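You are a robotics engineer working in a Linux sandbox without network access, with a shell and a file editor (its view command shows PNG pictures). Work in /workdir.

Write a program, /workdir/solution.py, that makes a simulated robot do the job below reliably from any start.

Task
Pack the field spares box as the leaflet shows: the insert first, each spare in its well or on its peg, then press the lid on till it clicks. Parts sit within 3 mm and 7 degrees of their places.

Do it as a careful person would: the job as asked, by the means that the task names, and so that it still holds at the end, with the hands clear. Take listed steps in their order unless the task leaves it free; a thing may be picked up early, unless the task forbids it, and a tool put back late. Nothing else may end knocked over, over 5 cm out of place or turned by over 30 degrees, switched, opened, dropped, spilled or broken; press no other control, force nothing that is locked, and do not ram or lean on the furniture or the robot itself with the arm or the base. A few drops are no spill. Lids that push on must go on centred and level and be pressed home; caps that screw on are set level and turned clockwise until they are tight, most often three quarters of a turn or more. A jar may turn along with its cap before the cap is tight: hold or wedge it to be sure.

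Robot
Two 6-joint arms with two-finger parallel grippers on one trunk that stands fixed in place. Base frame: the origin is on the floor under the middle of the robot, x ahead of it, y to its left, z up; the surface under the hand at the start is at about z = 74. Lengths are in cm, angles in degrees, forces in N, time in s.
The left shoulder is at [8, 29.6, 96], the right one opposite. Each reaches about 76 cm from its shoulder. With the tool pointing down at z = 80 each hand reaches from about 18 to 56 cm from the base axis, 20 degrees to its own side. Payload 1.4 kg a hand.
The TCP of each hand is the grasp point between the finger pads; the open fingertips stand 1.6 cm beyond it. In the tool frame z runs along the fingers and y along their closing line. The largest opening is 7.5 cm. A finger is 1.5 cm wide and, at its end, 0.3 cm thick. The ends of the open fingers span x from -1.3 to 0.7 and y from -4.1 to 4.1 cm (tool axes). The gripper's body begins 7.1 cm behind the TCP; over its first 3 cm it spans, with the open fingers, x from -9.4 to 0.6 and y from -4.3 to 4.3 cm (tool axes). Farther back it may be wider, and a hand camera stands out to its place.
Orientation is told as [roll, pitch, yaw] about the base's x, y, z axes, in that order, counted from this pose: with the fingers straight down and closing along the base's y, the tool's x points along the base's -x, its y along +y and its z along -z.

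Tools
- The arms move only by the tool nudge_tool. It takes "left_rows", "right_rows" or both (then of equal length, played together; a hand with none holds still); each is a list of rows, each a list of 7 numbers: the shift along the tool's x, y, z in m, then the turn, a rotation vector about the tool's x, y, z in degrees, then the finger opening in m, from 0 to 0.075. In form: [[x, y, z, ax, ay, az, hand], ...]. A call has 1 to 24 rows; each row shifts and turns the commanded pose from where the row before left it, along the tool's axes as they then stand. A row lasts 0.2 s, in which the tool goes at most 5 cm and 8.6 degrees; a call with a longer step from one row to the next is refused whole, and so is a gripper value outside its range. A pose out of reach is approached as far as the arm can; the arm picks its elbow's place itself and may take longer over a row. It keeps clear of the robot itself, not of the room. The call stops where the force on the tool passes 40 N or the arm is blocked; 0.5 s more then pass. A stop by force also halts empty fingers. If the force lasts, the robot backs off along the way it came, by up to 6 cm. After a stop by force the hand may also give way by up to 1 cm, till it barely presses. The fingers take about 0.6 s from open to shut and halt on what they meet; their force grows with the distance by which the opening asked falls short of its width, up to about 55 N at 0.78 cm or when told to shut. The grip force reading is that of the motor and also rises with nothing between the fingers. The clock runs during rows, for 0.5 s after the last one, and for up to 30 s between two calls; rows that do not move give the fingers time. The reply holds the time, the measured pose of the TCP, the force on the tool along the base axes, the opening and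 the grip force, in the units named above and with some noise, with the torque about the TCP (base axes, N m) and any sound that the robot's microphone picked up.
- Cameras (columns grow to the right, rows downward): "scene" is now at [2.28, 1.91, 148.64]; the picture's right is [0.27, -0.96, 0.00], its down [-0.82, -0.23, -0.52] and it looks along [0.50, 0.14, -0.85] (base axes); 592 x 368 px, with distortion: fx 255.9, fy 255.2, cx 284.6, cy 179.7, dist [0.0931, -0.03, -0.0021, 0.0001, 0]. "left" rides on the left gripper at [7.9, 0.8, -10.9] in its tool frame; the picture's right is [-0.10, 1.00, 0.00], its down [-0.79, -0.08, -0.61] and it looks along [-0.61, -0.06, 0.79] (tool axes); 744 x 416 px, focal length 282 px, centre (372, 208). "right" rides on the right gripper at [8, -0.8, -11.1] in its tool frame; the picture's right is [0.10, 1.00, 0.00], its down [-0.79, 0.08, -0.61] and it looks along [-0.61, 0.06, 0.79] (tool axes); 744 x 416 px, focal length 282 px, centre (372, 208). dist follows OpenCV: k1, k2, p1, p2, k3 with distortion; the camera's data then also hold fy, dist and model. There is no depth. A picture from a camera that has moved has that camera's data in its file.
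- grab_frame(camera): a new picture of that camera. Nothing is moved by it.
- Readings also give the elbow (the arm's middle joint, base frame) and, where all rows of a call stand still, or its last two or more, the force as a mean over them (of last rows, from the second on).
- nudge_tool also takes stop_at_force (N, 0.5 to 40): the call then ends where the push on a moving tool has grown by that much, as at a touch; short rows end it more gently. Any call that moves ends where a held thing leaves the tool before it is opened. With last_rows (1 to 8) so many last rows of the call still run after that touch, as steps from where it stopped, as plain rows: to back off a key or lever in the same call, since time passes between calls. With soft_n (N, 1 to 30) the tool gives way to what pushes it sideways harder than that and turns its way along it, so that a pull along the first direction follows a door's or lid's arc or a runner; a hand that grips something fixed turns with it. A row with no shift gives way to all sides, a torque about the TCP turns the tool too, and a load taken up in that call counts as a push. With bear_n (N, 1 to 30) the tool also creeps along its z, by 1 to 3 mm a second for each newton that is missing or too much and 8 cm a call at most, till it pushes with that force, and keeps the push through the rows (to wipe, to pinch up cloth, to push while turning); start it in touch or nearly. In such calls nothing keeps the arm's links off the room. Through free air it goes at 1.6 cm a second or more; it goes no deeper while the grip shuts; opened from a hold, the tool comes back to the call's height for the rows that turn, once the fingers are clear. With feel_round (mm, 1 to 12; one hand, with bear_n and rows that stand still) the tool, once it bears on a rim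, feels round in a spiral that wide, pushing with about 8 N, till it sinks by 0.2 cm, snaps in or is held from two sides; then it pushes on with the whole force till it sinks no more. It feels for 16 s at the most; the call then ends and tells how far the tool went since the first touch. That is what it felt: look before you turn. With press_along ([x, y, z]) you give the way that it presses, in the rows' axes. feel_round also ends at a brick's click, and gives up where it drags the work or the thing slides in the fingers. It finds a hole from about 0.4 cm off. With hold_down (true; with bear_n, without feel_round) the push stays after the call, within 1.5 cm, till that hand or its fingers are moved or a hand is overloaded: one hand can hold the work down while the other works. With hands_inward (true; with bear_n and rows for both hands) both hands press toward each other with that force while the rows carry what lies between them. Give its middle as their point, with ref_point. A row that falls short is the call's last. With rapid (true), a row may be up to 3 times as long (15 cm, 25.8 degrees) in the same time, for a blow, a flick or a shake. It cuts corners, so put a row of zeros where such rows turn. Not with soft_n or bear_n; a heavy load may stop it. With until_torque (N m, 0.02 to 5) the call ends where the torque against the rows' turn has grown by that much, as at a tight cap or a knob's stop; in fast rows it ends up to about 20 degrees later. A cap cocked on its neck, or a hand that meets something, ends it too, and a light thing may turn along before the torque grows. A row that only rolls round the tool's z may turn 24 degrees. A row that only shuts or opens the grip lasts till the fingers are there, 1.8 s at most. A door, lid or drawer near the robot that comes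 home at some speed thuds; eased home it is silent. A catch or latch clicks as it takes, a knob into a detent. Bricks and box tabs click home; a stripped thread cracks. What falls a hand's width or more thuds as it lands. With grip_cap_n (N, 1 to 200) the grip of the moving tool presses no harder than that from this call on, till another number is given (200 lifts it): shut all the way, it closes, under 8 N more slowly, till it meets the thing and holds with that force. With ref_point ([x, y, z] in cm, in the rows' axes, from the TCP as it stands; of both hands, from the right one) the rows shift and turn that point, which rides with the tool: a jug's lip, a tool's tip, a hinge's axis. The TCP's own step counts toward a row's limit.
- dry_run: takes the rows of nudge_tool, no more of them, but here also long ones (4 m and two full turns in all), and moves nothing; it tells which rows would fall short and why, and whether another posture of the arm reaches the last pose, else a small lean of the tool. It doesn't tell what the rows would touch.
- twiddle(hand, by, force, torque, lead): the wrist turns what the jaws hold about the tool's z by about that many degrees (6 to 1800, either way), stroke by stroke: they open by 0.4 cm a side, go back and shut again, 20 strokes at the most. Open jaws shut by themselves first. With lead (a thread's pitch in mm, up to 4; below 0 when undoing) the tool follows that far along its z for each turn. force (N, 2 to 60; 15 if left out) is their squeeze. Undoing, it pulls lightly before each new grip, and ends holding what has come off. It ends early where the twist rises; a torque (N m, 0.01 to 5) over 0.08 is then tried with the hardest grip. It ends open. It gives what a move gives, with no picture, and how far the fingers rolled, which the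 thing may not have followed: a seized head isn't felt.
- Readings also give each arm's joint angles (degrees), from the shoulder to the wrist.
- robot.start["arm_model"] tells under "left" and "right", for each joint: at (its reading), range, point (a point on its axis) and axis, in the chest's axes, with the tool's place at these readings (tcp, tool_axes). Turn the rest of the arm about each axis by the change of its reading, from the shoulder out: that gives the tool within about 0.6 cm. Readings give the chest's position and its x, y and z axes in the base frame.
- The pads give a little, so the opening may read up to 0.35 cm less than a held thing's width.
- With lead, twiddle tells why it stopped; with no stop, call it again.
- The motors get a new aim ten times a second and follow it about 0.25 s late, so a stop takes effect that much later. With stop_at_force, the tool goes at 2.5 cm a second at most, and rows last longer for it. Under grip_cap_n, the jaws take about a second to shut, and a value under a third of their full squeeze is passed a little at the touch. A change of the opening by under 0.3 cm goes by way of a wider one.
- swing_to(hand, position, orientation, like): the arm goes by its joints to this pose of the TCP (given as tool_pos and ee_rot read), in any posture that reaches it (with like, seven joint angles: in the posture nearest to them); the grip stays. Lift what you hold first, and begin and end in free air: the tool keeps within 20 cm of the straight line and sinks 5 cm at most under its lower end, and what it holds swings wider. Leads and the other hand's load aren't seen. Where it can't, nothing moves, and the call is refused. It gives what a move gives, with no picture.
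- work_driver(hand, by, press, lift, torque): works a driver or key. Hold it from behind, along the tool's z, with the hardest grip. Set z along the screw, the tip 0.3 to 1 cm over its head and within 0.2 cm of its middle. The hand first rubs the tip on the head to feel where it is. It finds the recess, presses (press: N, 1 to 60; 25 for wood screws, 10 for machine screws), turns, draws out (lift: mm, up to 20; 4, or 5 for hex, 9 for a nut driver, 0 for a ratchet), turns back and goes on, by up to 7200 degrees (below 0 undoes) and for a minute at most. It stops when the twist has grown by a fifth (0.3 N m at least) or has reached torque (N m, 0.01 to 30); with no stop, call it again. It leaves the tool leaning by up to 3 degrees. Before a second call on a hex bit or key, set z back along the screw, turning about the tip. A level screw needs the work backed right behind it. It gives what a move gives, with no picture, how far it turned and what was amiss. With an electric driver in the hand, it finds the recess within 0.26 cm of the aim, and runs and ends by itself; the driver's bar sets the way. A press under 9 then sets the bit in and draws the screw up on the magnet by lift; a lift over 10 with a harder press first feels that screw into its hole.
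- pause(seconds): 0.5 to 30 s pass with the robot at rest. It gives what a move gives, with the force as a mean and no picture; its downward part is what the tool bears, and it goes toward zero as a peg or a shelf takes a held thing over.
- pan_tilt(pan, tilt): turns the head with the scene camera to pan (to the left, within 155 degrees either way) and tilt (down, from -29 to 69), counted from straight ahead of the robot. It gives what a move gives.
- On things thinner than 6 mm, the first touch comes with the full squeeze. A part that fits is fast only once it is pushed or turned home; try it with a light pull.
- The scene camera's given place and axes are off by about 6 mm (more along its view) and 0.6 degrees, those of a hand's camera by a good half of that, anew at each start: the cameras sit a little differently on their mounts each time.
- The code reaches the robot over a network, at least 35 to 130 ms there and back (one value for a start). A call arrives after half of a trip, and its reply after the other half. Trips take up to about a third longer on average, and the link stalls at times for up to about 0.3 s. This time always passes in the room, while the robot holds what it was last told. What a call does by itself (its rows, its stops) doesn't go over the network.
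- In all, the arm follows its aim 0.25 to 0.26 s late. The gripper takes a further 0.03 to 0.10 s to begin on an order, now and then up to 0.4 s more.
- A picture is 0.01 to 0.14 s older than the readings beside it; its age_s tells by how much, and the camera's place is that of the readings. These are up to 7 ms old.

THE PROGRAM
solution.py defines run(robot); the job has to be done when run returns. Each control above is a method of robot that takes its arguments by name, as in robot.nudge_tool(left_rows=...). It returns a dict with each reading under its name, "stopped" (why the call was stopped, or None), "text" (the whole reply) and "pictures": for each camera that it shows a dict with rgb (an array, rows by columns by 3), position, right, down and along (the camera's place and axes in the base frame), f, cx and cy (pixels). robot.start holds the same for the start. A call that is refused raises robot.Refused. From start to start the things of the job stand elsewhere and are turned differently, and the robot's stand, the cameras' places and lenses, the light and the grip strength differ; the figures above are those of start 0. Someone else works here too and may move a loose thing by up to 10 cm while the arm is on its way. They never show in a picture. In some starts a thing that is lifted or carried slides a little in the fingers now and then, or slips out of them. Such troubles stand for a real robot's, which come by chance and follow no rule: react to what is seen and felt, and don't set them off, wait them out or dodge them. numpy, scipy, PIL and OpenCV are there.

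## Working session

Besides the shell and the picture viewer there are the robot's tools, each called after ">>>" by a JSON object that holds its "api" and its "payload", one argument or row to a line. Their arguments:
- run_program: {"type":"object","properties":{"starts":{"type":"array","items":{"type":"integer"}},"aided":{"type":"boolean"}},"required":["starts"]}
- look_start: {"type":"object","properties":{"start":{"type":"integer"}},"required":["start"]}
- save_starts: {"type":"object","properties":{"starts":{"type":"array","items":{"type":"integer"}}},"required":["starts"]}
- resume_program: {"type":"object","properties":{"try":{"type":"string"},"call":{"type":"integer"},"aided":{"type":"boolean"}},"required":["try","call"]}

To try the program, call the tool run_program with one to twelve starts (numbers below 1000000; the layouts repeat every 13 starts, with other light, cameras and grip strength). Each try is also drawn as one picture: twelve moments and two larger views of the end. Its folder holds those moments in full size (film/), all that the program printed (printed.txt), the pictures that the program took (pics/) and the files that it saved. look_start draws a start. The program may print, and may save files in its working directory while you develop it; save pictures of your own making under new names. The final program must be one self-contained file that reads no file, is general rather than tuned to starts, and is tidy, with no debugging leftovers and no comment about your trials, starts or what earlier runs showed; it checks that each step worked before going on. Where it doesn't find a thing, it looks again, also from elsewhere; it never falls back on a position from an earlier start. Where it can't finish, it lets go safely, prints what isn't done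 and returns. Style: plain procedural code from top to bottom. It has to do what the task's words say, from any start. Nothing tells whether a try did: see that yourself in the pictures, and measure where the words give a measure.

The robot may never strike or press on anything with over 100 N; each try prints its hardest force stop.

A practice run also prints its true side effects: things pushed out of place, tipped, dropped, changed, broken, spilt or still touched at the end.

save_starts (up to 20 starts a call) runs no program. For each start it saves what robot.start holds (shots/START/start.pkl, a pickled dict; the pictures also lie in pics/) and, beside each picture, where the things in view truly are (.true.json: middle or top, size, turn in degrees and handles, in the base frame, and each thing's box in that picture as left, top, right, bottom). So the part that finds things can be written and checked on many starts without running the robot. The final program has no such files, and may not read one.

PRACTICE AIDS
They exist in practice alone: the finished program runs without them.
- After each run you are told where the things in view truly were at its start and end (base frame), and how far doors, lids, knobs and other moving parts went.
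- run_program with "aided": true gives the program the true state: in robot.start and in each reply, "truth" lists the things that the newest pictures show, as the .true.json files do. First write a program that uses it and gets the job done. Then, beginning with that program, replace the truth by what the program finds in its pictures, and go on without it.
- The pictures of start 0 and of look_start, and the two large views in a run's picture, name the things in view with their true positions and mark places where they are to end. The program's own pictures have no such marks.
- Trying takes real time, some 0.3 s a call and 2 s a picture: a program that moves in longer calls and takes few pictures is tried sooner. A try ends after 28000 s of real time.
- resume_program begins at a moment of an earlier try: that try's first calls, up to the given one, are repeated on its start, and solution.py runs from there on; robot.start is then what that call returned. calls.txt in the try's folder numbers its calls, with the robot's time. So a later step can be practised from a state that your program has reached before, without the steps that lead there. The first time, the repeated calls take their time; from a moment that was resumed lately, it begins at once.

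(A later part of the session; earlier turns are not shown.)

```bash
cd /workdir; cat src/j_handle.py src/k_job.py
```

```text
# ---------------------------------------------------------------- picking and placing

HOVER = 0.45
# Where the foot is tried, from the middle of its seat, when it does not go in at once.
SEARCH_OFFSETS = np.r_[np.zeros((2, 3)), 0.08 * circle(4), 0.15 * circle(6)[[0, 3, 1, 4, 2, 5]]]
WEIGHTS = {'insert': 1.7, 'lid': 1.0}


def lose(name):
    """Marks a thing's place as unknown; its frame keeps the place where it last was."""
    rehang(name, None)
    FRAMES[name]['lost'] = True


def top_of(name):
    return carry(where(name), FRAMES[name]['model']['creases'][:, :3])[:, 2].max()


def aim_grip(robot, name, plan):
    """Looks at the thing to be picked and gives the tool's pose for the grip."""
    if look(robot, plan['hand'])['status'].get(name) == 'missing':
        lose(name)
        raise Setback('it is not where it was')
    moved = as_step(inverse(plan['source']) @ where(name))
    if np.linalg.norm(moved[:3]) > 1.2 or np.linalg.norm(moved[3:]) > 0.3 or is_packed(name):
        raise Setback('it stands otherwise than it seemed to')
    return where(name) @ plan['pick']


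def check_hold(robot, name, hand):
    """Looks at a thing in the hand; gives what else the picture shows."""
    for _ in range(2):
        status = look(robot, hand)['status']
        if status.get(name) != 'missing':
            return status
    raise Setback('it is not in the fingers as it should be')


def pick_up(robot, name, plan):
    hand, kind = plan['hand'], FRAMES[name]['kind']
    make_way(robot, hand)
    ARMS[hand]['opening'] = plan['opening']
    travel(robot, hand, overhead(hand, plan['source'] @ plan['pick'], plan['source']))
    over_top = top_of(name) + 1.6 - carry(where(name) @ plan['pick'], PAD)[2]
    for height, tolerance in ((over_top, 0.3), (0, 0.2)):
        goal = above(hand, aim_grip(robot, name, plan), height)
        glide(robot, hand, goal)
        miss = settle(robot, hand, goal, tolerance)
    if miss > 0.7 or settle(robot, hand, aim_grip(robot, name, plan), 0.1) > 0.45:
        raise Setback('the hand could not get to it')
    note('grasp', name, plan)  # DEV
    grip(robot, hand, 0, 200 if name in LARGE else 25)
    note('gripped', name, plan)  # DEV
    if abs(ARMS[hand]['width'] + 0.1 - plan['width']) > 0.3:
        grip(robot, hand, plan['opening'])
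        lose(name)
        raise Setback('the fingers did not close on it')
    loosen(name, doubt(0.1, 0.1 if lean(plan['source']) > 45 else 0.02, 1.5, 12 if kind == 'nut' else 2))
    rehang(name, hand)
    ARMS[hand]['load'] = WEIGHTS.get(name, 0.2)
    rise(robot, hand)
    check_hold(robot, name, hand)
    STATE['clicked'] = False
    note('lifted', name, plan)  # DEV


def goal_of(name, plan):
    """The pose in which a held thing is to rest. A spare may be turned about its own axis as it sits in the fingers."""
    twist = 0 if name in LARGE else heading(plan['pick'] @ FRAMES[name]['pose'])
    return where(plan['parent']) @ plan['goal'] @ turn('z', twist)


def tool_for(name, plan):
    return goal_of(name, plan) @ inverse(FRAMES[name]['pose'])


def height_left(name, plan):
    return where(name)[2, 3] - goal_of(name, plan)[2, 3]


def watch(robot, name, plan):
    """Looks at a held thing and at its seat; tells whether the seat is hidden."""
    status = check_hold(robot, name, plan['hand']).get(plan['parent'])
    if status == 'missing':
        raise Setback(f"the {plan['parent']} is not where it was")
    return status == 'hidden'


def peer_past(robot, name, plan):
    """Holds a large thing aside for a look at the box that it hides."""
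    hand, over = plan['hand'], where(plan['hand'])
    aside = max((over @ shift(y=y) for y in (7, -7)), key=lambda pose: room_to_limits(angles_for(hand, pose)))
    glide(robot, hand, aside)
    watch(robot, name, plan)
    glide(robot, hand, overhead(hand, tool_for(name, plan), goal_of(name, plan)))


def bring_over(robot, name, plan, heights):
    """Carries a held thing over its goal and comes down to each of these heights in turn."""
    hand = plan['hand']
    travel(robot, hand, overhead(hand, tool_for(name, plan), goal_of(name, plan)))
    for height in heights:
        if watch(robot, name, plan) and name in LARGE:
            peer_past(robot, name, plan)
        goal = above(hand, tool_for(name, plan), height)
        glide(robot, hand, goal)
        settle(robot, hand, goal, 0.3)


def shoulder_way(hand, point):
    """How far a point that rides with the tool goes for each degree of the shoulder."""
    _, axes, points = arm_chain(hand, link_angles(hand))
    return np.radians(np.cross(axes[SHOULDER], point - points[SHOULDER]))


def misalignment(name, plan, mouth):
    """How far a held thing's rim would miss a pose if the shoulder alone lowered it there."""
    foot = where(name)[:3, 3]
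    way = shoulder_way(plan['hand'], foot)
    miss = foot + way / way[2] * (mouth[2, 3] - foot[2]) - mouth[:3, 3]
    turned = as_step(inverse(mouth) @ where(name))[3:] * FRAMES[name]['model']['radius']
    return np.linalg.norm(np.r_[miss, turned * ([0.3, 0.3, 0.7] if name in LARGE else [0.25, 0.25, 0])])


def line_up(robot, name, plan, lift):
    """Holds a thing just over the mouth of its seat, so that lowering the shoulder alone takes it in."""
    hand, large = plan['hand'], name in LARGE
    tolerance, wrist_slack = (0.06, 0.25) if large else (0.04, 1.2)
    watch(robot, name, plan)
    for _ in range(4):
        mouth, in_hand = lift @ goal_of(name, plan), FRAMES[name]['pose']
        way = shoulder_way(hand, mouth[:3, 3])
        tool = shift(*way / way[2] * HOVER) @ mouth @ inverse(in_hand)
        for step in range(25):
            angles, now = angles_to_put(hand, in_hand[:3, 3], tool, wrist_slack), link_angles(hand)
            if abs((angles - now)[SHOULDER] * way[2]) < 0.25:
                angles[SHOULDER] = now[SHOULDER]
                if misalignment(name, plan, mouth) < tolerance + 0.001 * step:
                    break
            inch(robot, hand, angles)
        inch(robot, hand, link_angles(hand))
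        note('inched', name, plan, lift)  # DEV
        watch(robot, name, plan)
        note('lined', name, plan, lift)  # DEV
        if misalignment(name, plan, lift @ goal_of(name, plan)) < tolerance + 0.025:
            return


def dip(robot, hand, level):
    """Lowers the pads to a level by the shoulder alone, or until the hand bears lightly on something."""
    arm = ARMS[hand]
    sticking = sum(friction_band(hand, arm['joints']))[SHOULDER]
    for _ in range(20):
        command, angle = arm['command'].copy(), link_angles(hand)[SHOULDER]
        if carry(where(hand), PAD)[2] < level or command[SHOULDER] - angle > sticking + 1.2:
            return
        command[SHOULDER] = max(command[SHOULDER] + 0.3, angle + sticking - 0.2)
        send(robot, hand, [command])


def lower(robot, name, plan, height):
    """Dips a held thing to a height above its goal."""
    dip(robot, plan['hand'], carry(where(plan['hand']), PAD)[2] + height - height_left(name, plan))


def unsettle_box():
    """Contact may have shifted the box, and the insert in it."""
    loosen('box', doubt(0.15, 0, 0, 0.6))
    if FRAMES['insert']['parent'] == 'box':
        loosen('insert', doubt(0.05, 0, 0, 0.2))


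def let_go(robot, hand, opening):
    """Opens the fingers and draws them up past what they held."""
    start, tops = where(hand), [top_of(name) for name in held_by(hand)]
    bear(robot, hand, 0)
    grip(robot, hand, opening)
    for name in held_by(hand):
        rehang(name, None)
    creep_up(robot, hand, start, max(tops, default=0) + 0.3 - carry(start, PAD)[2])
    rise(robot, hand)


def release_opening(name, plan):
    """How wide the fingers can open round a held thing without coming much nearer to others."""
    tool, solids = where(plan['hand']), solids_near(where(name)[:3, 3], all_but(name))
    openings = [min(OPEN, plan['width'] + extra) for extra in (2, 1.6, 1.3, 1.0, RELEASE)]
    floor = carry(tool, PAD)[2] + 0.4
    gaps = [clearance(hand_points(plan['hand'], opening), [tool], solids, floor) for opening in openings]
    return next(opening for opening, gap in zip(openings, gaps) if gap > min(gaps[-1] - 0.03, 0.45))


def confirm_rest(robot, name, plan, pose, cov):
    """Lets go of a thing and sees whether it stays at this pose."""
    say('release', release_opening(name, plan) - plan['width'])  # DEV
    let_go(robot, plan['hand'], release_opening(name, plan))
    set_frame(name, plan['parent'], inverse(where(plan['parent'])) @ pose, cov)
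    if plan['parent']:
        unsettle_box()
    status = look(robot, plan['hand'])['status'].get(name)
    note('rests', name, plan)  # DEV
    if status == 'missing':
        lose(name)
        raise Setback('it did not stay where it was put')


def set_down(robot, name, plan):
    """Stands a held thing on the table."""
    bring_over(robot, name, plan, [0.8])
    lower(robot, name, plan, -0.15)
    pose = shift(*where(name)[:2, 3] - plan['goal'][:2, 3]) @ goal_of(name, plan)
    confirm_rest(robot, name, plan, pose, doubt(0.2, 0.03, 0.1, 5, room_axes(pose)))


def push_down(robot, name, plan):
    """Takes a thing that has entered its seat down to the floor of it."""
    hand = plan['hand']
    glide(robot, hand, shift(z=-height_left(name, plan) - 0.1) @ where(hand), 0.5, free=False)
    lower(robot, name, plan, 0)
    unsettle_box()
    watch(robot, name, plan)
    note('pushed', name, plan)  # DEV
    return height_left(name, plan) < (0.35 if name in LARGE or name in DROP else 0.6)


def put_in(robot, name, plan):
    """Puts a held thing into its seat."""
    hand, depth = plan['hand'], seat_of(name)[2]
    if name not in STATE['offered']:
        STATE['offered'].append(name)
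    over_rim = where('box')[2, 3] + BOX['height'] + 0.8 - goal_of(name, plan)[2, 3]
    bring_over(robot, name, plan, [over_rim, depth + 0.9] if name in SPARES else [depth + 1.2])
    for offset in SEARCH_OFFSETS:
        line_up(robot, name, plan, shift(*offset[:2], depth))
        checkpoint('hover')  # DEV
        lower(robot, name, plan, depth - (0.5 if name == 'lid' else 0.3))
        note('dipped', name, plan, shift(z=depth))  # DEV
        if height_left(name, plan) < depth - 0.2 and (name == 'lid' or push_down(robot, name, plan)):
            cov = doubt(0.06, 0.1, 0.4, 0.4) if name in LARGE else doubt(0.04, 0.05, 1, 8)
            return confirm_rest(robot, name, plan, goal_of(name, plan) @ shift(z=-DROP.get(name, 0)), cov)
        glide(robot, hand, shift(z=depth + 0.8 - height_left(name, plan)) @ where(hand), 0.5, free=False)
        unsettle_box()
    raise Setback('it would not go into its place')


def pressing_pose(hand):
    """The most upright tool pose with the fingertips on the middle of the lid's handle, and its cost."""
    spot = carry(where('lid'), np.array([0, 0, LID['handle'][4]]))
    azimuth = np.degrees(np.arctan2(spot[1] - 30 * SIDE[hand], spot[0] - 6))
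    for tilt in range(10, 55, 3):
        pose = tool_pose(spot, azimuth, tilt) @ shift(-0.9, 0, -FINGER[0][0])
        if angles_for(hand, pose)[2] > 60:
            break
    return tilt, pose


def press_lid(robot):
    """Presses on the middle of the lid, straight down and harder and harder, until it clicks."""
    hand = min(SIDE, key=lambda hand: pressing_pose(hand)[0])
    make_way(robot, hand)
    ARMS[hand]['opening'] = 0.3
    travel(robot, hand, above(hand, pressing_pose(hand)[1], 4))
    for height in (1.8, 0.8):
        if look(robot, hand)['status'].get('lid') == 'missing':
            raise Setback('the box is not where it was')
        goal = above(hand, pressing_pose(hand)[1], height)
        glide(robot, hand, goal)
        settle(robot, hand, goal, 0.2)
    dip(robot, hand, carry(goal, PAD)[2] - 1.5)
    for force in range(6, 31, 3):
        home = STATE['clicked'] and force > 20
        bear(robot, hand, -force)
        say('press', force, STATE['reply'][hand + '_wrist_force'], where(hand)[:3, 3] - goal[:3, 3], ARMS[hand]['command'] - link_angles(hand))  # DEV
        if home:
            break
    STATE['lid home'] = STATE['clicked']
    bear(robot, hand, 0)
    glide(robot, hand, above(hand, where(hand), 4))
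    unsettle_box()
    look(robot, hand)
    if not STATE['lid home']:
        rehang('lid', None)
        raise Setback('it did not click')


# ---------------------------------------------------------------- the job

ORDER = ['insert', *SPARES, 'lid']
FIRST_VIEWS = [(38, -15), (58, -15), (58, 18), (38, 18)]
MORE_VIEWS = [(28, 25), (48, 32), (66, 25), (66, 4), (48, 4), (28, 4),
              (28, -10), (28, -25), (48, -30), (66, -22), (66, -6)]
AROUND = np.array([(0, 0), (7, 0), (-7, 0), (0, 9), (0, -9)])


def look_at(robot, spot):
    """Looks at a spot of the bench with the nearer hand's camera."""
    hand = 'left' if spot[1] > 0 else 'right'
    spot = np.clip(spot, (26, -50), (68, 55))
    azimuth = np.degrees(np.arctan2(spot[1] - 30 * SIDE[hand], spot[0] - 6))
    poses = [tool_pose((*spot, TABLE), azimuth, tilt) @ shift(1.4, 0, -17) for tilt in range(8, 50, 8)]
    make_way(robot, hand)
    ARMS[hand]['opening'] = OPEN
    travel(robot, hand, next((pose for pose in poses if room_to_limits(angles_for(hand, pose)) > 5), poses[-1]))
    return look(robot, hand)


def overview(robot, pan=12, tilt=56):
    """Looks at the whole bench with the hands out of the way."""
    for hand in SIDE:
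        park(robot, hand)
    take_reply(robot.pan_tilt(pan=pan, tilt=tilt))
    return look(robot, 'scene')


def find_large_things(robot):
    for pan, tilt in ((12, 56), (22, 52), (2, 60)):
        if any(map(is_lost, ('insert', 'lid', 'box'))):
            shot = overview(robot, pan, tilt)
            for names in (['insert'], ['lid', 'box'], ['picking tray']):
                search(shot, names)
    if is_lost('lid tray') and not is_lost('insert') and not is_lost('lid'):
        middle = (where('insert')[:2, 3] + where('lid')[:2, 3]) / 2
        pose = shift(*middle, TABLE) @ turn('z', heading(where('insert')))
        set_frame('lid tray', None, pose, doubt(0.5, 0.02, 0.1, 2), model=MODELS['lid tray'], kind='lid tray')


def find_moved_box(shot):
    """Finds the box, with what is in it, within a hand's width of where it was."""
    names, wide = ['box'] + [name for name in ORDER if is_packed(name)], doubt(5, 0.02, 0.1, 15)
    best = max((fit_frames(shot, names, wide) for _ in range(8)), key=rating)
    if rating(best) > max(0.75, rating(fit_frames(shot, names)) + 0.1):
        loosen('box', wide)
        learn(best['slope'], best['information'], best['pull'])


def sits_there(shot, name):
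    """Whether a picture plainly shows a thing where its frame is, or nearly there."""
    exact, nearly = fit_frames(shot, [name]), fit_frames(shot, [name], slack(name))
    if name in LARGE:
        return rating(nearly) > 1
    return any(result and result['share'] > 0.5 and result['edge_match'] > least and colours_agree(result, name)
               for result, least in ((exact, 0.55), (nearly, 0.7)))


def find_in_seat(shot, name):
    """Sees whether a lost thing that was on its way to its seat sits there after all."""
    parent, seat, _ = seat_of(name)
    if is_lost(name) and not is_lost(parent) and (name in LARGE or is_packed('insert')):
        last, seat = FRAMES[name]['pose'], seat @ shift(z=-DROP.get(name, 0))
        if name == 'insert' and (inverse(where(parent)) @ last)[0, 0] < 0:
            seat = seat @ turn('z', 180)
        cov = doubt(0.06, 0.1, 0.5, 0.5) if name in LARGE else doubt(0.04, 0.05, 1, 20)
        set_frame(name, parent, seat, cov, lost=False)
        if not sits_there(shot, name) or follow(shot, name) != 'seen':
            FRAMES[name].update(parent=None, pose=last, lost=True)


def find(robot, names):
    """Looks from one place after another until these things are known, first around where they last were."""
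    for leniency in (0, 0.12):
        find_large_things(robot)
        near = [where(name)[:2, 3] + step for name in names if name in FRAMES and is_lost(name) for step in AROUND]
        for spot in near + (MORE_VIEWS + FIRST_VIEWS):
            if not any(map(is_lost, names)):
                return
            shot = look_at(robot, spot)
            for name in STATE['offered']:
                find_in_seat(shot, name)
            search(shot, [name for name in LARGE if name != 'lid tray'])
            for lying in (False, True):
                search(shot, SPARES, (spot, (15, 25)), lying, leniency)
        if any(map(is_lost, names)):
            for name in ORDER + ['box'] * (not any(map(is_packed, ORDER))):
                if not is_lost(name) and not is_packed(name):
                    lose(name)


def survey(robot):
    find_large_things(robot)
    for spot in FIRST_VIEWS:
        search(look_at(robot, spot), SPARES)
    STATE['surveyed'] = True
    find(robot, ['box', *ORDER])


def check_contents(robot):
    """Sees the insert and every spare in its seat before the lid goes on."""
    unseen = ORDER[:-1]
    for step in AROUND:
        status = look_at(robot, where('box')[:2, 3] + step)['status']
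        unseen = [name for name in unseen if status.get(name) != 'seen']
        if not unseen:
            break
    for name in set(unseen) & set(SPARES):
        lose(name)
    amiss = [name for name in ORDER[:-1] if name in unseen or not is_packed(name)]
    if amiss:
        raise Setback('not seen to sit right: ' + ', '.join(amiss))


def empty_hands(robot):
    """After a setback: takes the hands up, sees where the box now is and puts down what is still held."""
    for hand, arm in ARMS.items():
        restate_command(robot, hand)
        if arm['opening'] > 0 or arm['width'] < 0.4 or not held_by(hand):
            for name in held_by(hand):
                lose(name)
            let_go(robot, hand, max(arm['opening'], arm['width'] + RELEASE))
    if not is_lost('box'):
        find_moved_box(overview(robot))
    for name in held_by('left') + held_by('right'):
        set_down(robot, name, plan_putting_aside(name, STATE['plan']))


def advance(robot, name, failed):
    """Takes a thing one move nearer to being packed."""
    if name == 'lid' and not covers('box', where('lid')[:3, 3]):
        check_contents(robot)
    if not is_packed(name):
        plan = STATE['plan'] = plan_next(name, failed)
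        note('plan', name, plan)  # DEV
        pick_up(robot, name, plan)
        checkpoint('held')  # DEV
        (put_in if plan['parent'] else set_down)(robot, name, plan)
        checkpoint('done')  # DEV
    elif name == 'lid':
        press_lid(robot)


def pack(robot):
    """Packs the things in the leaflet's order, going back to any that is no longer in its seat."""
    failed, troubled = {name: [] for name in ORDER}, False
    for _ in range(80):
        name = 'lid' if is_packed('lid') else next(name for name in ORDER if not is_packed(name))
        if STATE['lid home'] or len(failed[name]) > 7:
            return
        try:
            if troubled:
                empty_hands(robot)
            STATE['plan'], troubled = None, False
            if not STATE['surveyed']:
                survey(robot)
                checkpoint('surveyed')  # DEV
            find(robot, ['box', name])
            if is_lost('box') or is_lost(name):
                return
            advance(robot, name, failed[name])
        except (Setback, robot.Refused) as trouble:
            print(f'Setback with the {name}: {trouble}')
            failed[name].append(STATE['plan'] and (STATE['plan']['hand'], STATE['plan']['tilt']))
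            troubled = True


def withdraw(robot):
    """Puts down what is still held and takes both hands clear."""
    for _ in range(3):
        try:
            if held_by('left') + held_by('right'):
                empty_hands(robot)
            for hand in SIDE:
                park(robot, hand)
            return
        except (Setback, robot.Refused) as trouble:
            print(f'Setback while taking the hands clear: {trouble}')


def run(robot):
    STATE.update({'plan': None, 'offered': [], 'surveyed': False, 'lid home': False})
    begin_estimate(robot.start)
    begin_motion(robot)
    pack(robot)
    withdraw(robot)
    left_over = [name for name in ORDER if not is_packed(name)]
    if left_over:
        print('Not packed: ' + ', '.join(left_over))
    print('The lid has clicked home.' if STATE['lid home'] else 'The lid is not pressed home.')
```

```bash
cd /workdir; cat src/h_plan.py
```

```text
# ---------------------------------------------------------------- choosing grips
# A grip is told by its yaw and tilt in the thing's axes. A spare that lies on its side is
# stood up by a steep tilt, or is first taken at a still larger tilt and laid down elsewhere.

TILTS = (0, 8, -8, 16, 24, 30, 36, 42, 47, 51, 53, 55, 57, 59, 61, -36, -40, -44)
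TURNING_TILTS = (90, -90, -65, 110, 125, 140)
# Styles of grip: yaw, width, height of the fingertips above the thing's foot, and cost.
# The higher grips keep the hand's camera off the table at the end of the arm's reach.
GRIPS = {'pot': [(0, 3.6, 1.45, 0), (0, 3.6, 2.1, 3)], 'oil': [(0, 2.55, 1.45, 0), (0, 2.55, 1.9, 3)],
         'reel': [(0, 4.2, 1.45, 0), (0, 4.2, 2.0, 3)], 'primer': [(0, 2.15, 0.85, 0), (0, 2.0, 1.45, 8)],
         'filter': [(0, 1.5, 1.45, 0), (0, 1.5, 2.0, 3)], 'nut': [(0, 1.8, 0.45, 0), (0, 1.8, 0.9, 5)],
         'sprocket': [(0, 3.3, 0.4, 0), (0, 3.3, 0.7, 5)], 'lid': [(0, 1.35, 1.3, 1), (90, 6.0, 1.3, 0)],
         'insert': [(0, 0.95, 2.0, 1), (180, 0.95, 2.0, 1), (90, 3.35, 2.0, 0), (270, 3.35, 2.0, 0)]}
# A spare that lies across the arm's reach is taken by its two ends.
BY_THE_ENDS = {kind: (0, length, length / 2 - 0.57, 4)
               for kind, length in dict(pot=3.2, oil=4.0, reel=3.1, filter=3.7, nut=1.6).items()}
RELEASE = 0.7
# The hand's camera and the far end of the gripper's body (tool axes).
BULGES = np.array([[8, 0, -11, 1], [-9.4, 0, -9, 1]])
# The wrist and these bulges stay this far ahead of the trunk's axis.
WRIST_BERTH, BULGE_BERTH = 24, 20
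# The primer is held by its hard base, so it is let go this far above the floor of its well.
DROP = {'primer': 0.55}


@functools.lru_cache(maxsize=None)
def hand_points(hand, opening):
    """Spheres (centre and radius, tool axes) that outline the fingers, with a margin behind them,
    the gripper and its camera."""
    depths = np.r_[np.arange(1.55, -3, -0.35), np.arange(-3.3, -7.2, -0.75)]
    _, back, front, thick = (np.interp(-depths, -np.array(FINGER)[:, 0], column) for column in np.array(FINGER).T)
    back -= 0.4 * (depths < 0)
    points = [[x, side * (opening / 2 + y), z, 0]
              for z, x0, x1, y1 in zip(depths, back, front, thick) for side in (1, -1)
              for x, y in [(x0, 0), (x1, 0)] + [(x, y1) for x in np.linspace(x0, x1, int((x1 - x0) / 0.8) + 2)]]
    points += [[x, y * half, z, 0.5] for x in np.linspace(-8.9, 0.2, 7) for y in np.linspace(-1, 1, 6)
               for z, half in ((-7.6, 3.9), (-9.6, 3.9), (-11.5, 5))]
    camera = [[x, 0.8 * SIDE[hand], z, radius] for x, z, radius in ((8, -11, 1.4), (9, -12.2, 1.2), (5, -13, 1.4))]
    return np.array(points + camera + [[-9.4, y, -8.1, 1.7] for y in (-2.5, 0, 2.5)] + [[-4.4, 0, -15, 5]])


def all_but(name):
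    """The models of all other things, each with its pose."""
    return [(FRAMES[other]['model'], where(other)) for other in things() if other != name]


def solids_near(centre, placed):
    """The solids (planes in the room's axes) of these placed models near a point, and last the table."""
    solids = []
    for model, pose in placed:
        normals = model['planes'][..., :3] @ pose[:3, :3].T
        planes = np.tile([0.0, 0.0, 0.0, -99.0], (len(normals), 16, 1))
        planes[:, :normals.shape[1]] = np.dstack([normals, model['planes'][..., 3] - normals @ pose[:3, 3]])
        solids.append(planes[(planes @ np.r_[centre, 1]).max(1) < 18])
    return np.vstack(solids + [np.tile([0.0, 0.0, 1.0, -TABLE], (1, 16, 1))]).astype(np.float32)


def clearance(spheres, poses, solids, floor=-np.inf):
    """The least distance between the solids and the spheres at any of these poses, lifted to the floor if below it."""
    centres = np.vstack([carry(pose, spheres[:, :3]) for pose in poses])
    radii = np.tile(spheres[:, 3], len(poses))
    centres[:, 2] = np.maximum(centres[:, 2], floor)
    low = centres[:, 2] - radii < TRAVEL_HEIGHT - 1
    points = np.c_[centres[low], np.ones(low.sum())].astype(np.float32)
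    distances = np.tensordot(solids, points, (2, 1)).max(1).min(0, initial=9)
    return (distances - radii[low]).min(initial=9)


def site(kind, pose, placed):
    """What the hand has to mind when it is on a thing at this pose among these placed models."""
    centre = pose[:3, 3]
    farthest = np.vstack([centre] + [carry(at, model['creases'][:, :3]) for model, at in placed]).max(0)
    return dict(kind=kind, pose=pose, solids=solids_near(centre, placed), surveyed=farthest[:2] + [4, 1.5],
                own=solids_near(centre, [(MODELS[kind], pose)])[:-1], known={})


@functools.lru_cache(maxsize=None)
def grips_on(kind, style, tilt):
    """The tool's poses in a thing's axes for a style of grip, all round the thing, and their yaws."""
    lowest = (np.array([[0.72, 1.55], [-0.43, 1.55]]) - PAD[::2]) @ [np.sin(np.radians(tilt)), np.cos(np.radians(tilt))]
    pads = 0, INSERT['rib'][1] * (kind == 'insert'), style[2] + lowest.max()
    yaws = style[0] + np.arange(0, 360, MODELS[kind]['symmetry'] if kind in LARGE else 5 if 45 < tilt < 90 else 15)
    roll = turn('z', 90 * (style == BY_THE_ENDS.get(kind)))
    return np.array([tool_pose(pads, yaw, tilt) @ roll @ shift(*-PAD) for yaw in yaws]), yaws


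def above(hand, poses, height):
    """One pose or many, raised by this height; from 6 cm on they are also drawn in toward the shoulder."""
    poses = poses.copy()
    poses[..., :2, 3] -= unit(poses[..., :2, 3] - [6, 30 * SIDE[hand]]) * max(0, height - 6) * 0.6
    poses[..., 2, 3] += height
    return poses


def overhead(hand, tool, pose):
    """The tool pose from which the hand comes down on a thing at this pose."""
    return above(hand, tool, TRAVEL_HEIGHT + 0.3 - pose[2, 3])


def posture_costs(hand, tools, place):
    """How awkward it is for the arm to come down to each of these tool poses; infinite if it cannot."""
    poses = np.array([tools, above(hand, tools, 3), overhead(hand, tools, place['pose'])])
    angles = angles_for(hand, poses)
    off_trunk = np.minimum(poses[-1, :, 0] @ np.r_[WRIST, 1] - WRIST_BERTH,
                           (tools[:, 0] @ BULGES.T).min(1) - BULGE_BERTH)
    room = room_to_limits(angles).min(0)
    straightness = (62 / (angles[:2, :, 2].mean(0) - np.degrees(FOREARM_BEND))) ** 2 - 1
    cramped = 2 * (1 - room / 14).clip(0) ** 2 + (angles[0, :, 5] / 110) ** 2
    costs = cramped + straightness.clip(0) + (4 - off_trunk).clip(0)
    level = (tools[:, 2, 2] < -0.45) & (np.abs(tools[:, 2, 1]) < (0.5 if place['kind'] in LARGE else 0.14))
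    return np.where((room > 2.5) & (off_trunk > 0) & level, costs, np.inf)


def crowding_cost(hand, tool, openings, place):
    """How closely the hand passes other things on its way down to this tool pose; infinite if blocked."""
    spheres = hand_points(hand, openings[0])
    least = clearance(spheres, [tool], place['solids'])
    if least < -0.15 or clearance(spheres, [tool], place['own']) < 0.05:
        return np.inf
    floor = carry(tool, PAD)[2] + 0.2
    gap = min(clearance(spheres, [above(hand, tool, height) for height in (0, 1.2, 3)], place['solids'], floor),
              clearance(hand_points(hand, openings[1]), [tool], place['solids'], floor))
    if gap < -0.3:
        return np.inf
    centres = carry(tool, spheres[:, :3])
    unknown = (centres[:, :2] + spheres[:, 3:] - place['surveyed'])[centres[:, 2] - spheres[:, 3] < TABLE + 13]
    brushing = max(0.05 - least, -0.05 - gap)
    return 9 * max(0, 1 - gap / 0.8) ** 2 + (brushing > 0) * (30 + 100 * brushing) + unknown.max(initial=0)


def best_approach(place, hand, style, tilt, spare):
    """The cheapest way to have the hand on a thing with this much opening to spare: cost and grip."""
    kind, key = place['kind'], (hand, style, tilt, spare)
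    openings = min(OPEN, style[1] + spare), style[1]
    if key not in place['known']:
        (grips, yaws), best = grips_on(kind, style, tilt), (np.inf, None)
        costs = posture_costs(hand, place['pose'] @ grips, place)
        if kind == 'nut' and spare != RELEASE:
            costs += (((yaws + 30) % 60 - 30) / 15) ** 2
        for k in np.argsort(costs):
            if costs[k] + 0.2 < best[0]:
                cost = costs[k] + crowding_cost(hand, place['pose'] @ grips[k], openings, place)
                best = min(best, (cost, grips[k]), key=lambda option: option[0])
        place['known'][key] = best
    return place['known'][key]


def leaning_cost(tilt, fine):
    """Fine work wants an upright tool."""
    return (max(tilt, -2 * tilt) / 18) ** 2 if fine else (tilt / 45) ** 2


def plan_move(source, target, fine, failed=(), limit=np.inf):
    """The best hand and grip to carry a thing from one site to another, at a cost below the limit.
    Ways that have failed cost more."""
    best, kind = dict(cost=np.inf), source['kind']
    grips = list(itertools.product(GRIPS[kind], TILTS))
    if lean(target['pose']) > 45:
        grips += [(GRIPS[kind][0], tilt) for tilt in TURNING_TILTS]
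        grips += [(BY_THE_ENDS[kind], tilt) for tilt in (90, -90) if kind in BY_THE_ENDS]
    for (style, tilt), hand, spare in itertools.product(grips, SIDE, (2.2, 1.0)):
        cost = style[3] + leaning_cost(tilt, fine) + 3 * failed.count((hand, tilt)) + (spare < 2)
        ends = [(source, hand, style, tilt, spare), (target, hand, style, tilt, RELEASE)]
        for end in ends[::-1] if fine else ends:
            cost += best_approach(*end)[0] if cost < limit else 0
        if cost < limit:
            (_, pick), (_, place), limit = best_approach(*ends[0]), best_approach(*ends[1]), cost
            best = dict(cost=cost, hand=hand, tilt=tilt, style=style, pick=pick,
                        width=style[1], opening=min(OPEN, style[1] + spare),
                        source=source['pose'], target=target['pose'] @ place @ inverse(pick))
    return best


def free_sites(name, lying=False):
    """Free places on the table in front of the robot where a thing could be put down, the roomiest first."""
    kind, placed = FRAMES[name]['kind'], all_but(name)
    model, found = MODELS[kind], []
    outline = np.c_[model['creases'][:, :3], np.zeros(len(model['creases']))]
    turns = range(0, 360, 45) if lying or name in LARGE else [0]
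    for spot, yaw in itertools.product(grid((38, 0), (10, 20), 5), turns):
        pose = shift(*spot, TABLE) @ turn('z', yaw) @ rests(kind, 9, lying)[0]
        if is_free(kind, pose) and not any(covers(other, spot, 2) for other in LARGE if other != name):
            gap = clearance(outline, [pose], solids_near(pose[:3, 3], placed)[:-1])
            if gap > 2 and yaw < (model['symmetry'] or 360) + 360 * lying:
                found.append((min(gap, 7) - np.linalg.norm(spot - [39, 0]) / 8, pose))
    return [site(kind, pose, placed) for _, pose in sorted(found, key=lambda entry: -entry[0])[:24]]


def plan_by_way_of_table(name, source, target, failed, limit):
    """The first leg of a way that puts the thing down in between to take it anew, with the cost of all legs."""
    best = dict(cost=np.inf)
    for count, stop in enumerate(free_sites(name)):
        first = plan_move(source, stop, False, failed, limit - 3)
        if first['cost'] < np.inf:
            cost = first['cost'] + 3 + plan_move(stop, target, True, (), limit - 3 - first['cost'])['cost']
            if cost < limit:
                best, limit = dict(first, cost=cost), cost
        if count > limit:
            break
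    return best


def plan_turning_over(name, source, failed):
    """A move that lays a fallen spare down where it can be stood up."""
    upright = free_sites(name)[:6]
    for stop in free_sites(name, lying=True):
        first = plan_move(source, stop, False, failed)
        if first['cost'] < np.inf and min(plan_move(stop, last, False)['cost'] for last in upright) < 12:
            return first
    return dict(cost=np.inf)


def seat_of(name):
    """The frame that a thing belongs in, its foot's pose when let go there, and how deep it is then in."""
    if name == 'insert':
        return 'box', shift(z=INSERT['foot']), BOX['height'] - INSERT['foot']
    if name == 'lid':
        return 'box', shift(z=BOX['height'] - LID['plug']), LID['plug']
    kind, x, y, _ = SEATS[SPARES.index(name)]
    if kind in ON_PEG:
        return 'insert', shift(x, y, INSERT['top']), INSERT['peg'] - INSERT['top']
    foot = INSERT['well'] + DROP.get(kind, 0)
    return 'insert', shift(x, y, foot), INSERT['top'] - foot


def is_packed(name):
    """Whether a thing is in its seat; a spare must also stand upright on the floor of it."""
    parent, seat, _ = seat_of(name)
    if is_lost(name) or FRAMES[name]['parent'] != parent:
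        return False
    pose = FRAMES[name]['pose']
    return name in LARGE or (lean(pose) < 5.5 and pose[2, 3] + DROP.get(name, 0) < seat[2, 3] + 0.3)


def packing_cost(insert_pose):
    """How awkward it will be to reach all the seats of an insert at this pose."""
    placed, total = [(MODELS['box'], where('box')), (MODELS['insert'], insert_pose)], 0
    for name in SPARES:
        seat = site(kind_of(name), insert_pose @ seat_of(name)[1], placed)
        best = 40
        for tilt, hand in itertools.product(TILTS, SIDE):
            if leaning_cost(tilt, True) < best:
                cost, _ = best_approach(seat, hand, GRIPS[seat['kind']][0], tilt, RELEASE)
                best = min(best, leaning_cost(tilt, True) + cost)
        placed.append((MODELS[seat['kind']], seat['pose']))
        total += best
    return total


def plan_next(name, failed):
    """The next move that brings a thing toward its seat. Its goal is given in the frame it will rest in."""
    kind, (parent, seat, _) = FRAMES[name]['kind'], seat_of(name)
    source, ways = site(kind, where(name), all_but(name)), []
    for yaw in (0, 180) if name == 'insert' else [0]:
        target = site(kind, where(parent) @ seat @ turn('z', yaw), all_but(name))
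        later = packing_cost(target['pose']) if name == 'insert' else 0
        direct = plan_move(source, target, True, failed)
        ways.append((direct['cost'] + later, direct, parent))
        if direct['cost'] > 8:
            detour = plan_by_way_of_table(name, source, target, failed, direct['cost'])
            ways.append((detour['cost'] + later, detour, None))
    cost, plan, parent = min(ways, key=lambda way: way[0])
    if cost == np.inf and lean(source['pose']) > 45:
        plan, parent = plan_turning_over(name, source, failed), None
    if plan['cost'] == np.inf:
        raise Setback('no hand can get at it')
    return dict(plan, parent=parent, goal=inverse(where(parent)) @ plan['target'])


def plan_putting_aside(name, plan):
    """The plan for a thing that is already in the hand, changed so that it ends on a free place."""
    kind, ways = FRAMES[name]['kind'], []
    stops = free_sites(name)[:10] + free_sites(name, lying=True)[:10 * (plan['tilt'] in TURNING_TILTS)]
    back = site(kind, plan['source'], all_but(name))
    for rank, stop in enumerate([back] + stops if name in LARGE and is_free(kind, back['pose']) else stops + [back]):
        cost, place = best_approach(stop, plan['hand'], plan['style'], plan['tilt'], RELEASE)
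        if cost < np.inf:
            ways.append((cost + rank / 2, stop['pose'] @ place @ inverse(plan['pick'])))
    return dict(plan, parent=None, goal=min(ways, key=lambda way: way[0])[1] if ways else plan['source'])
```

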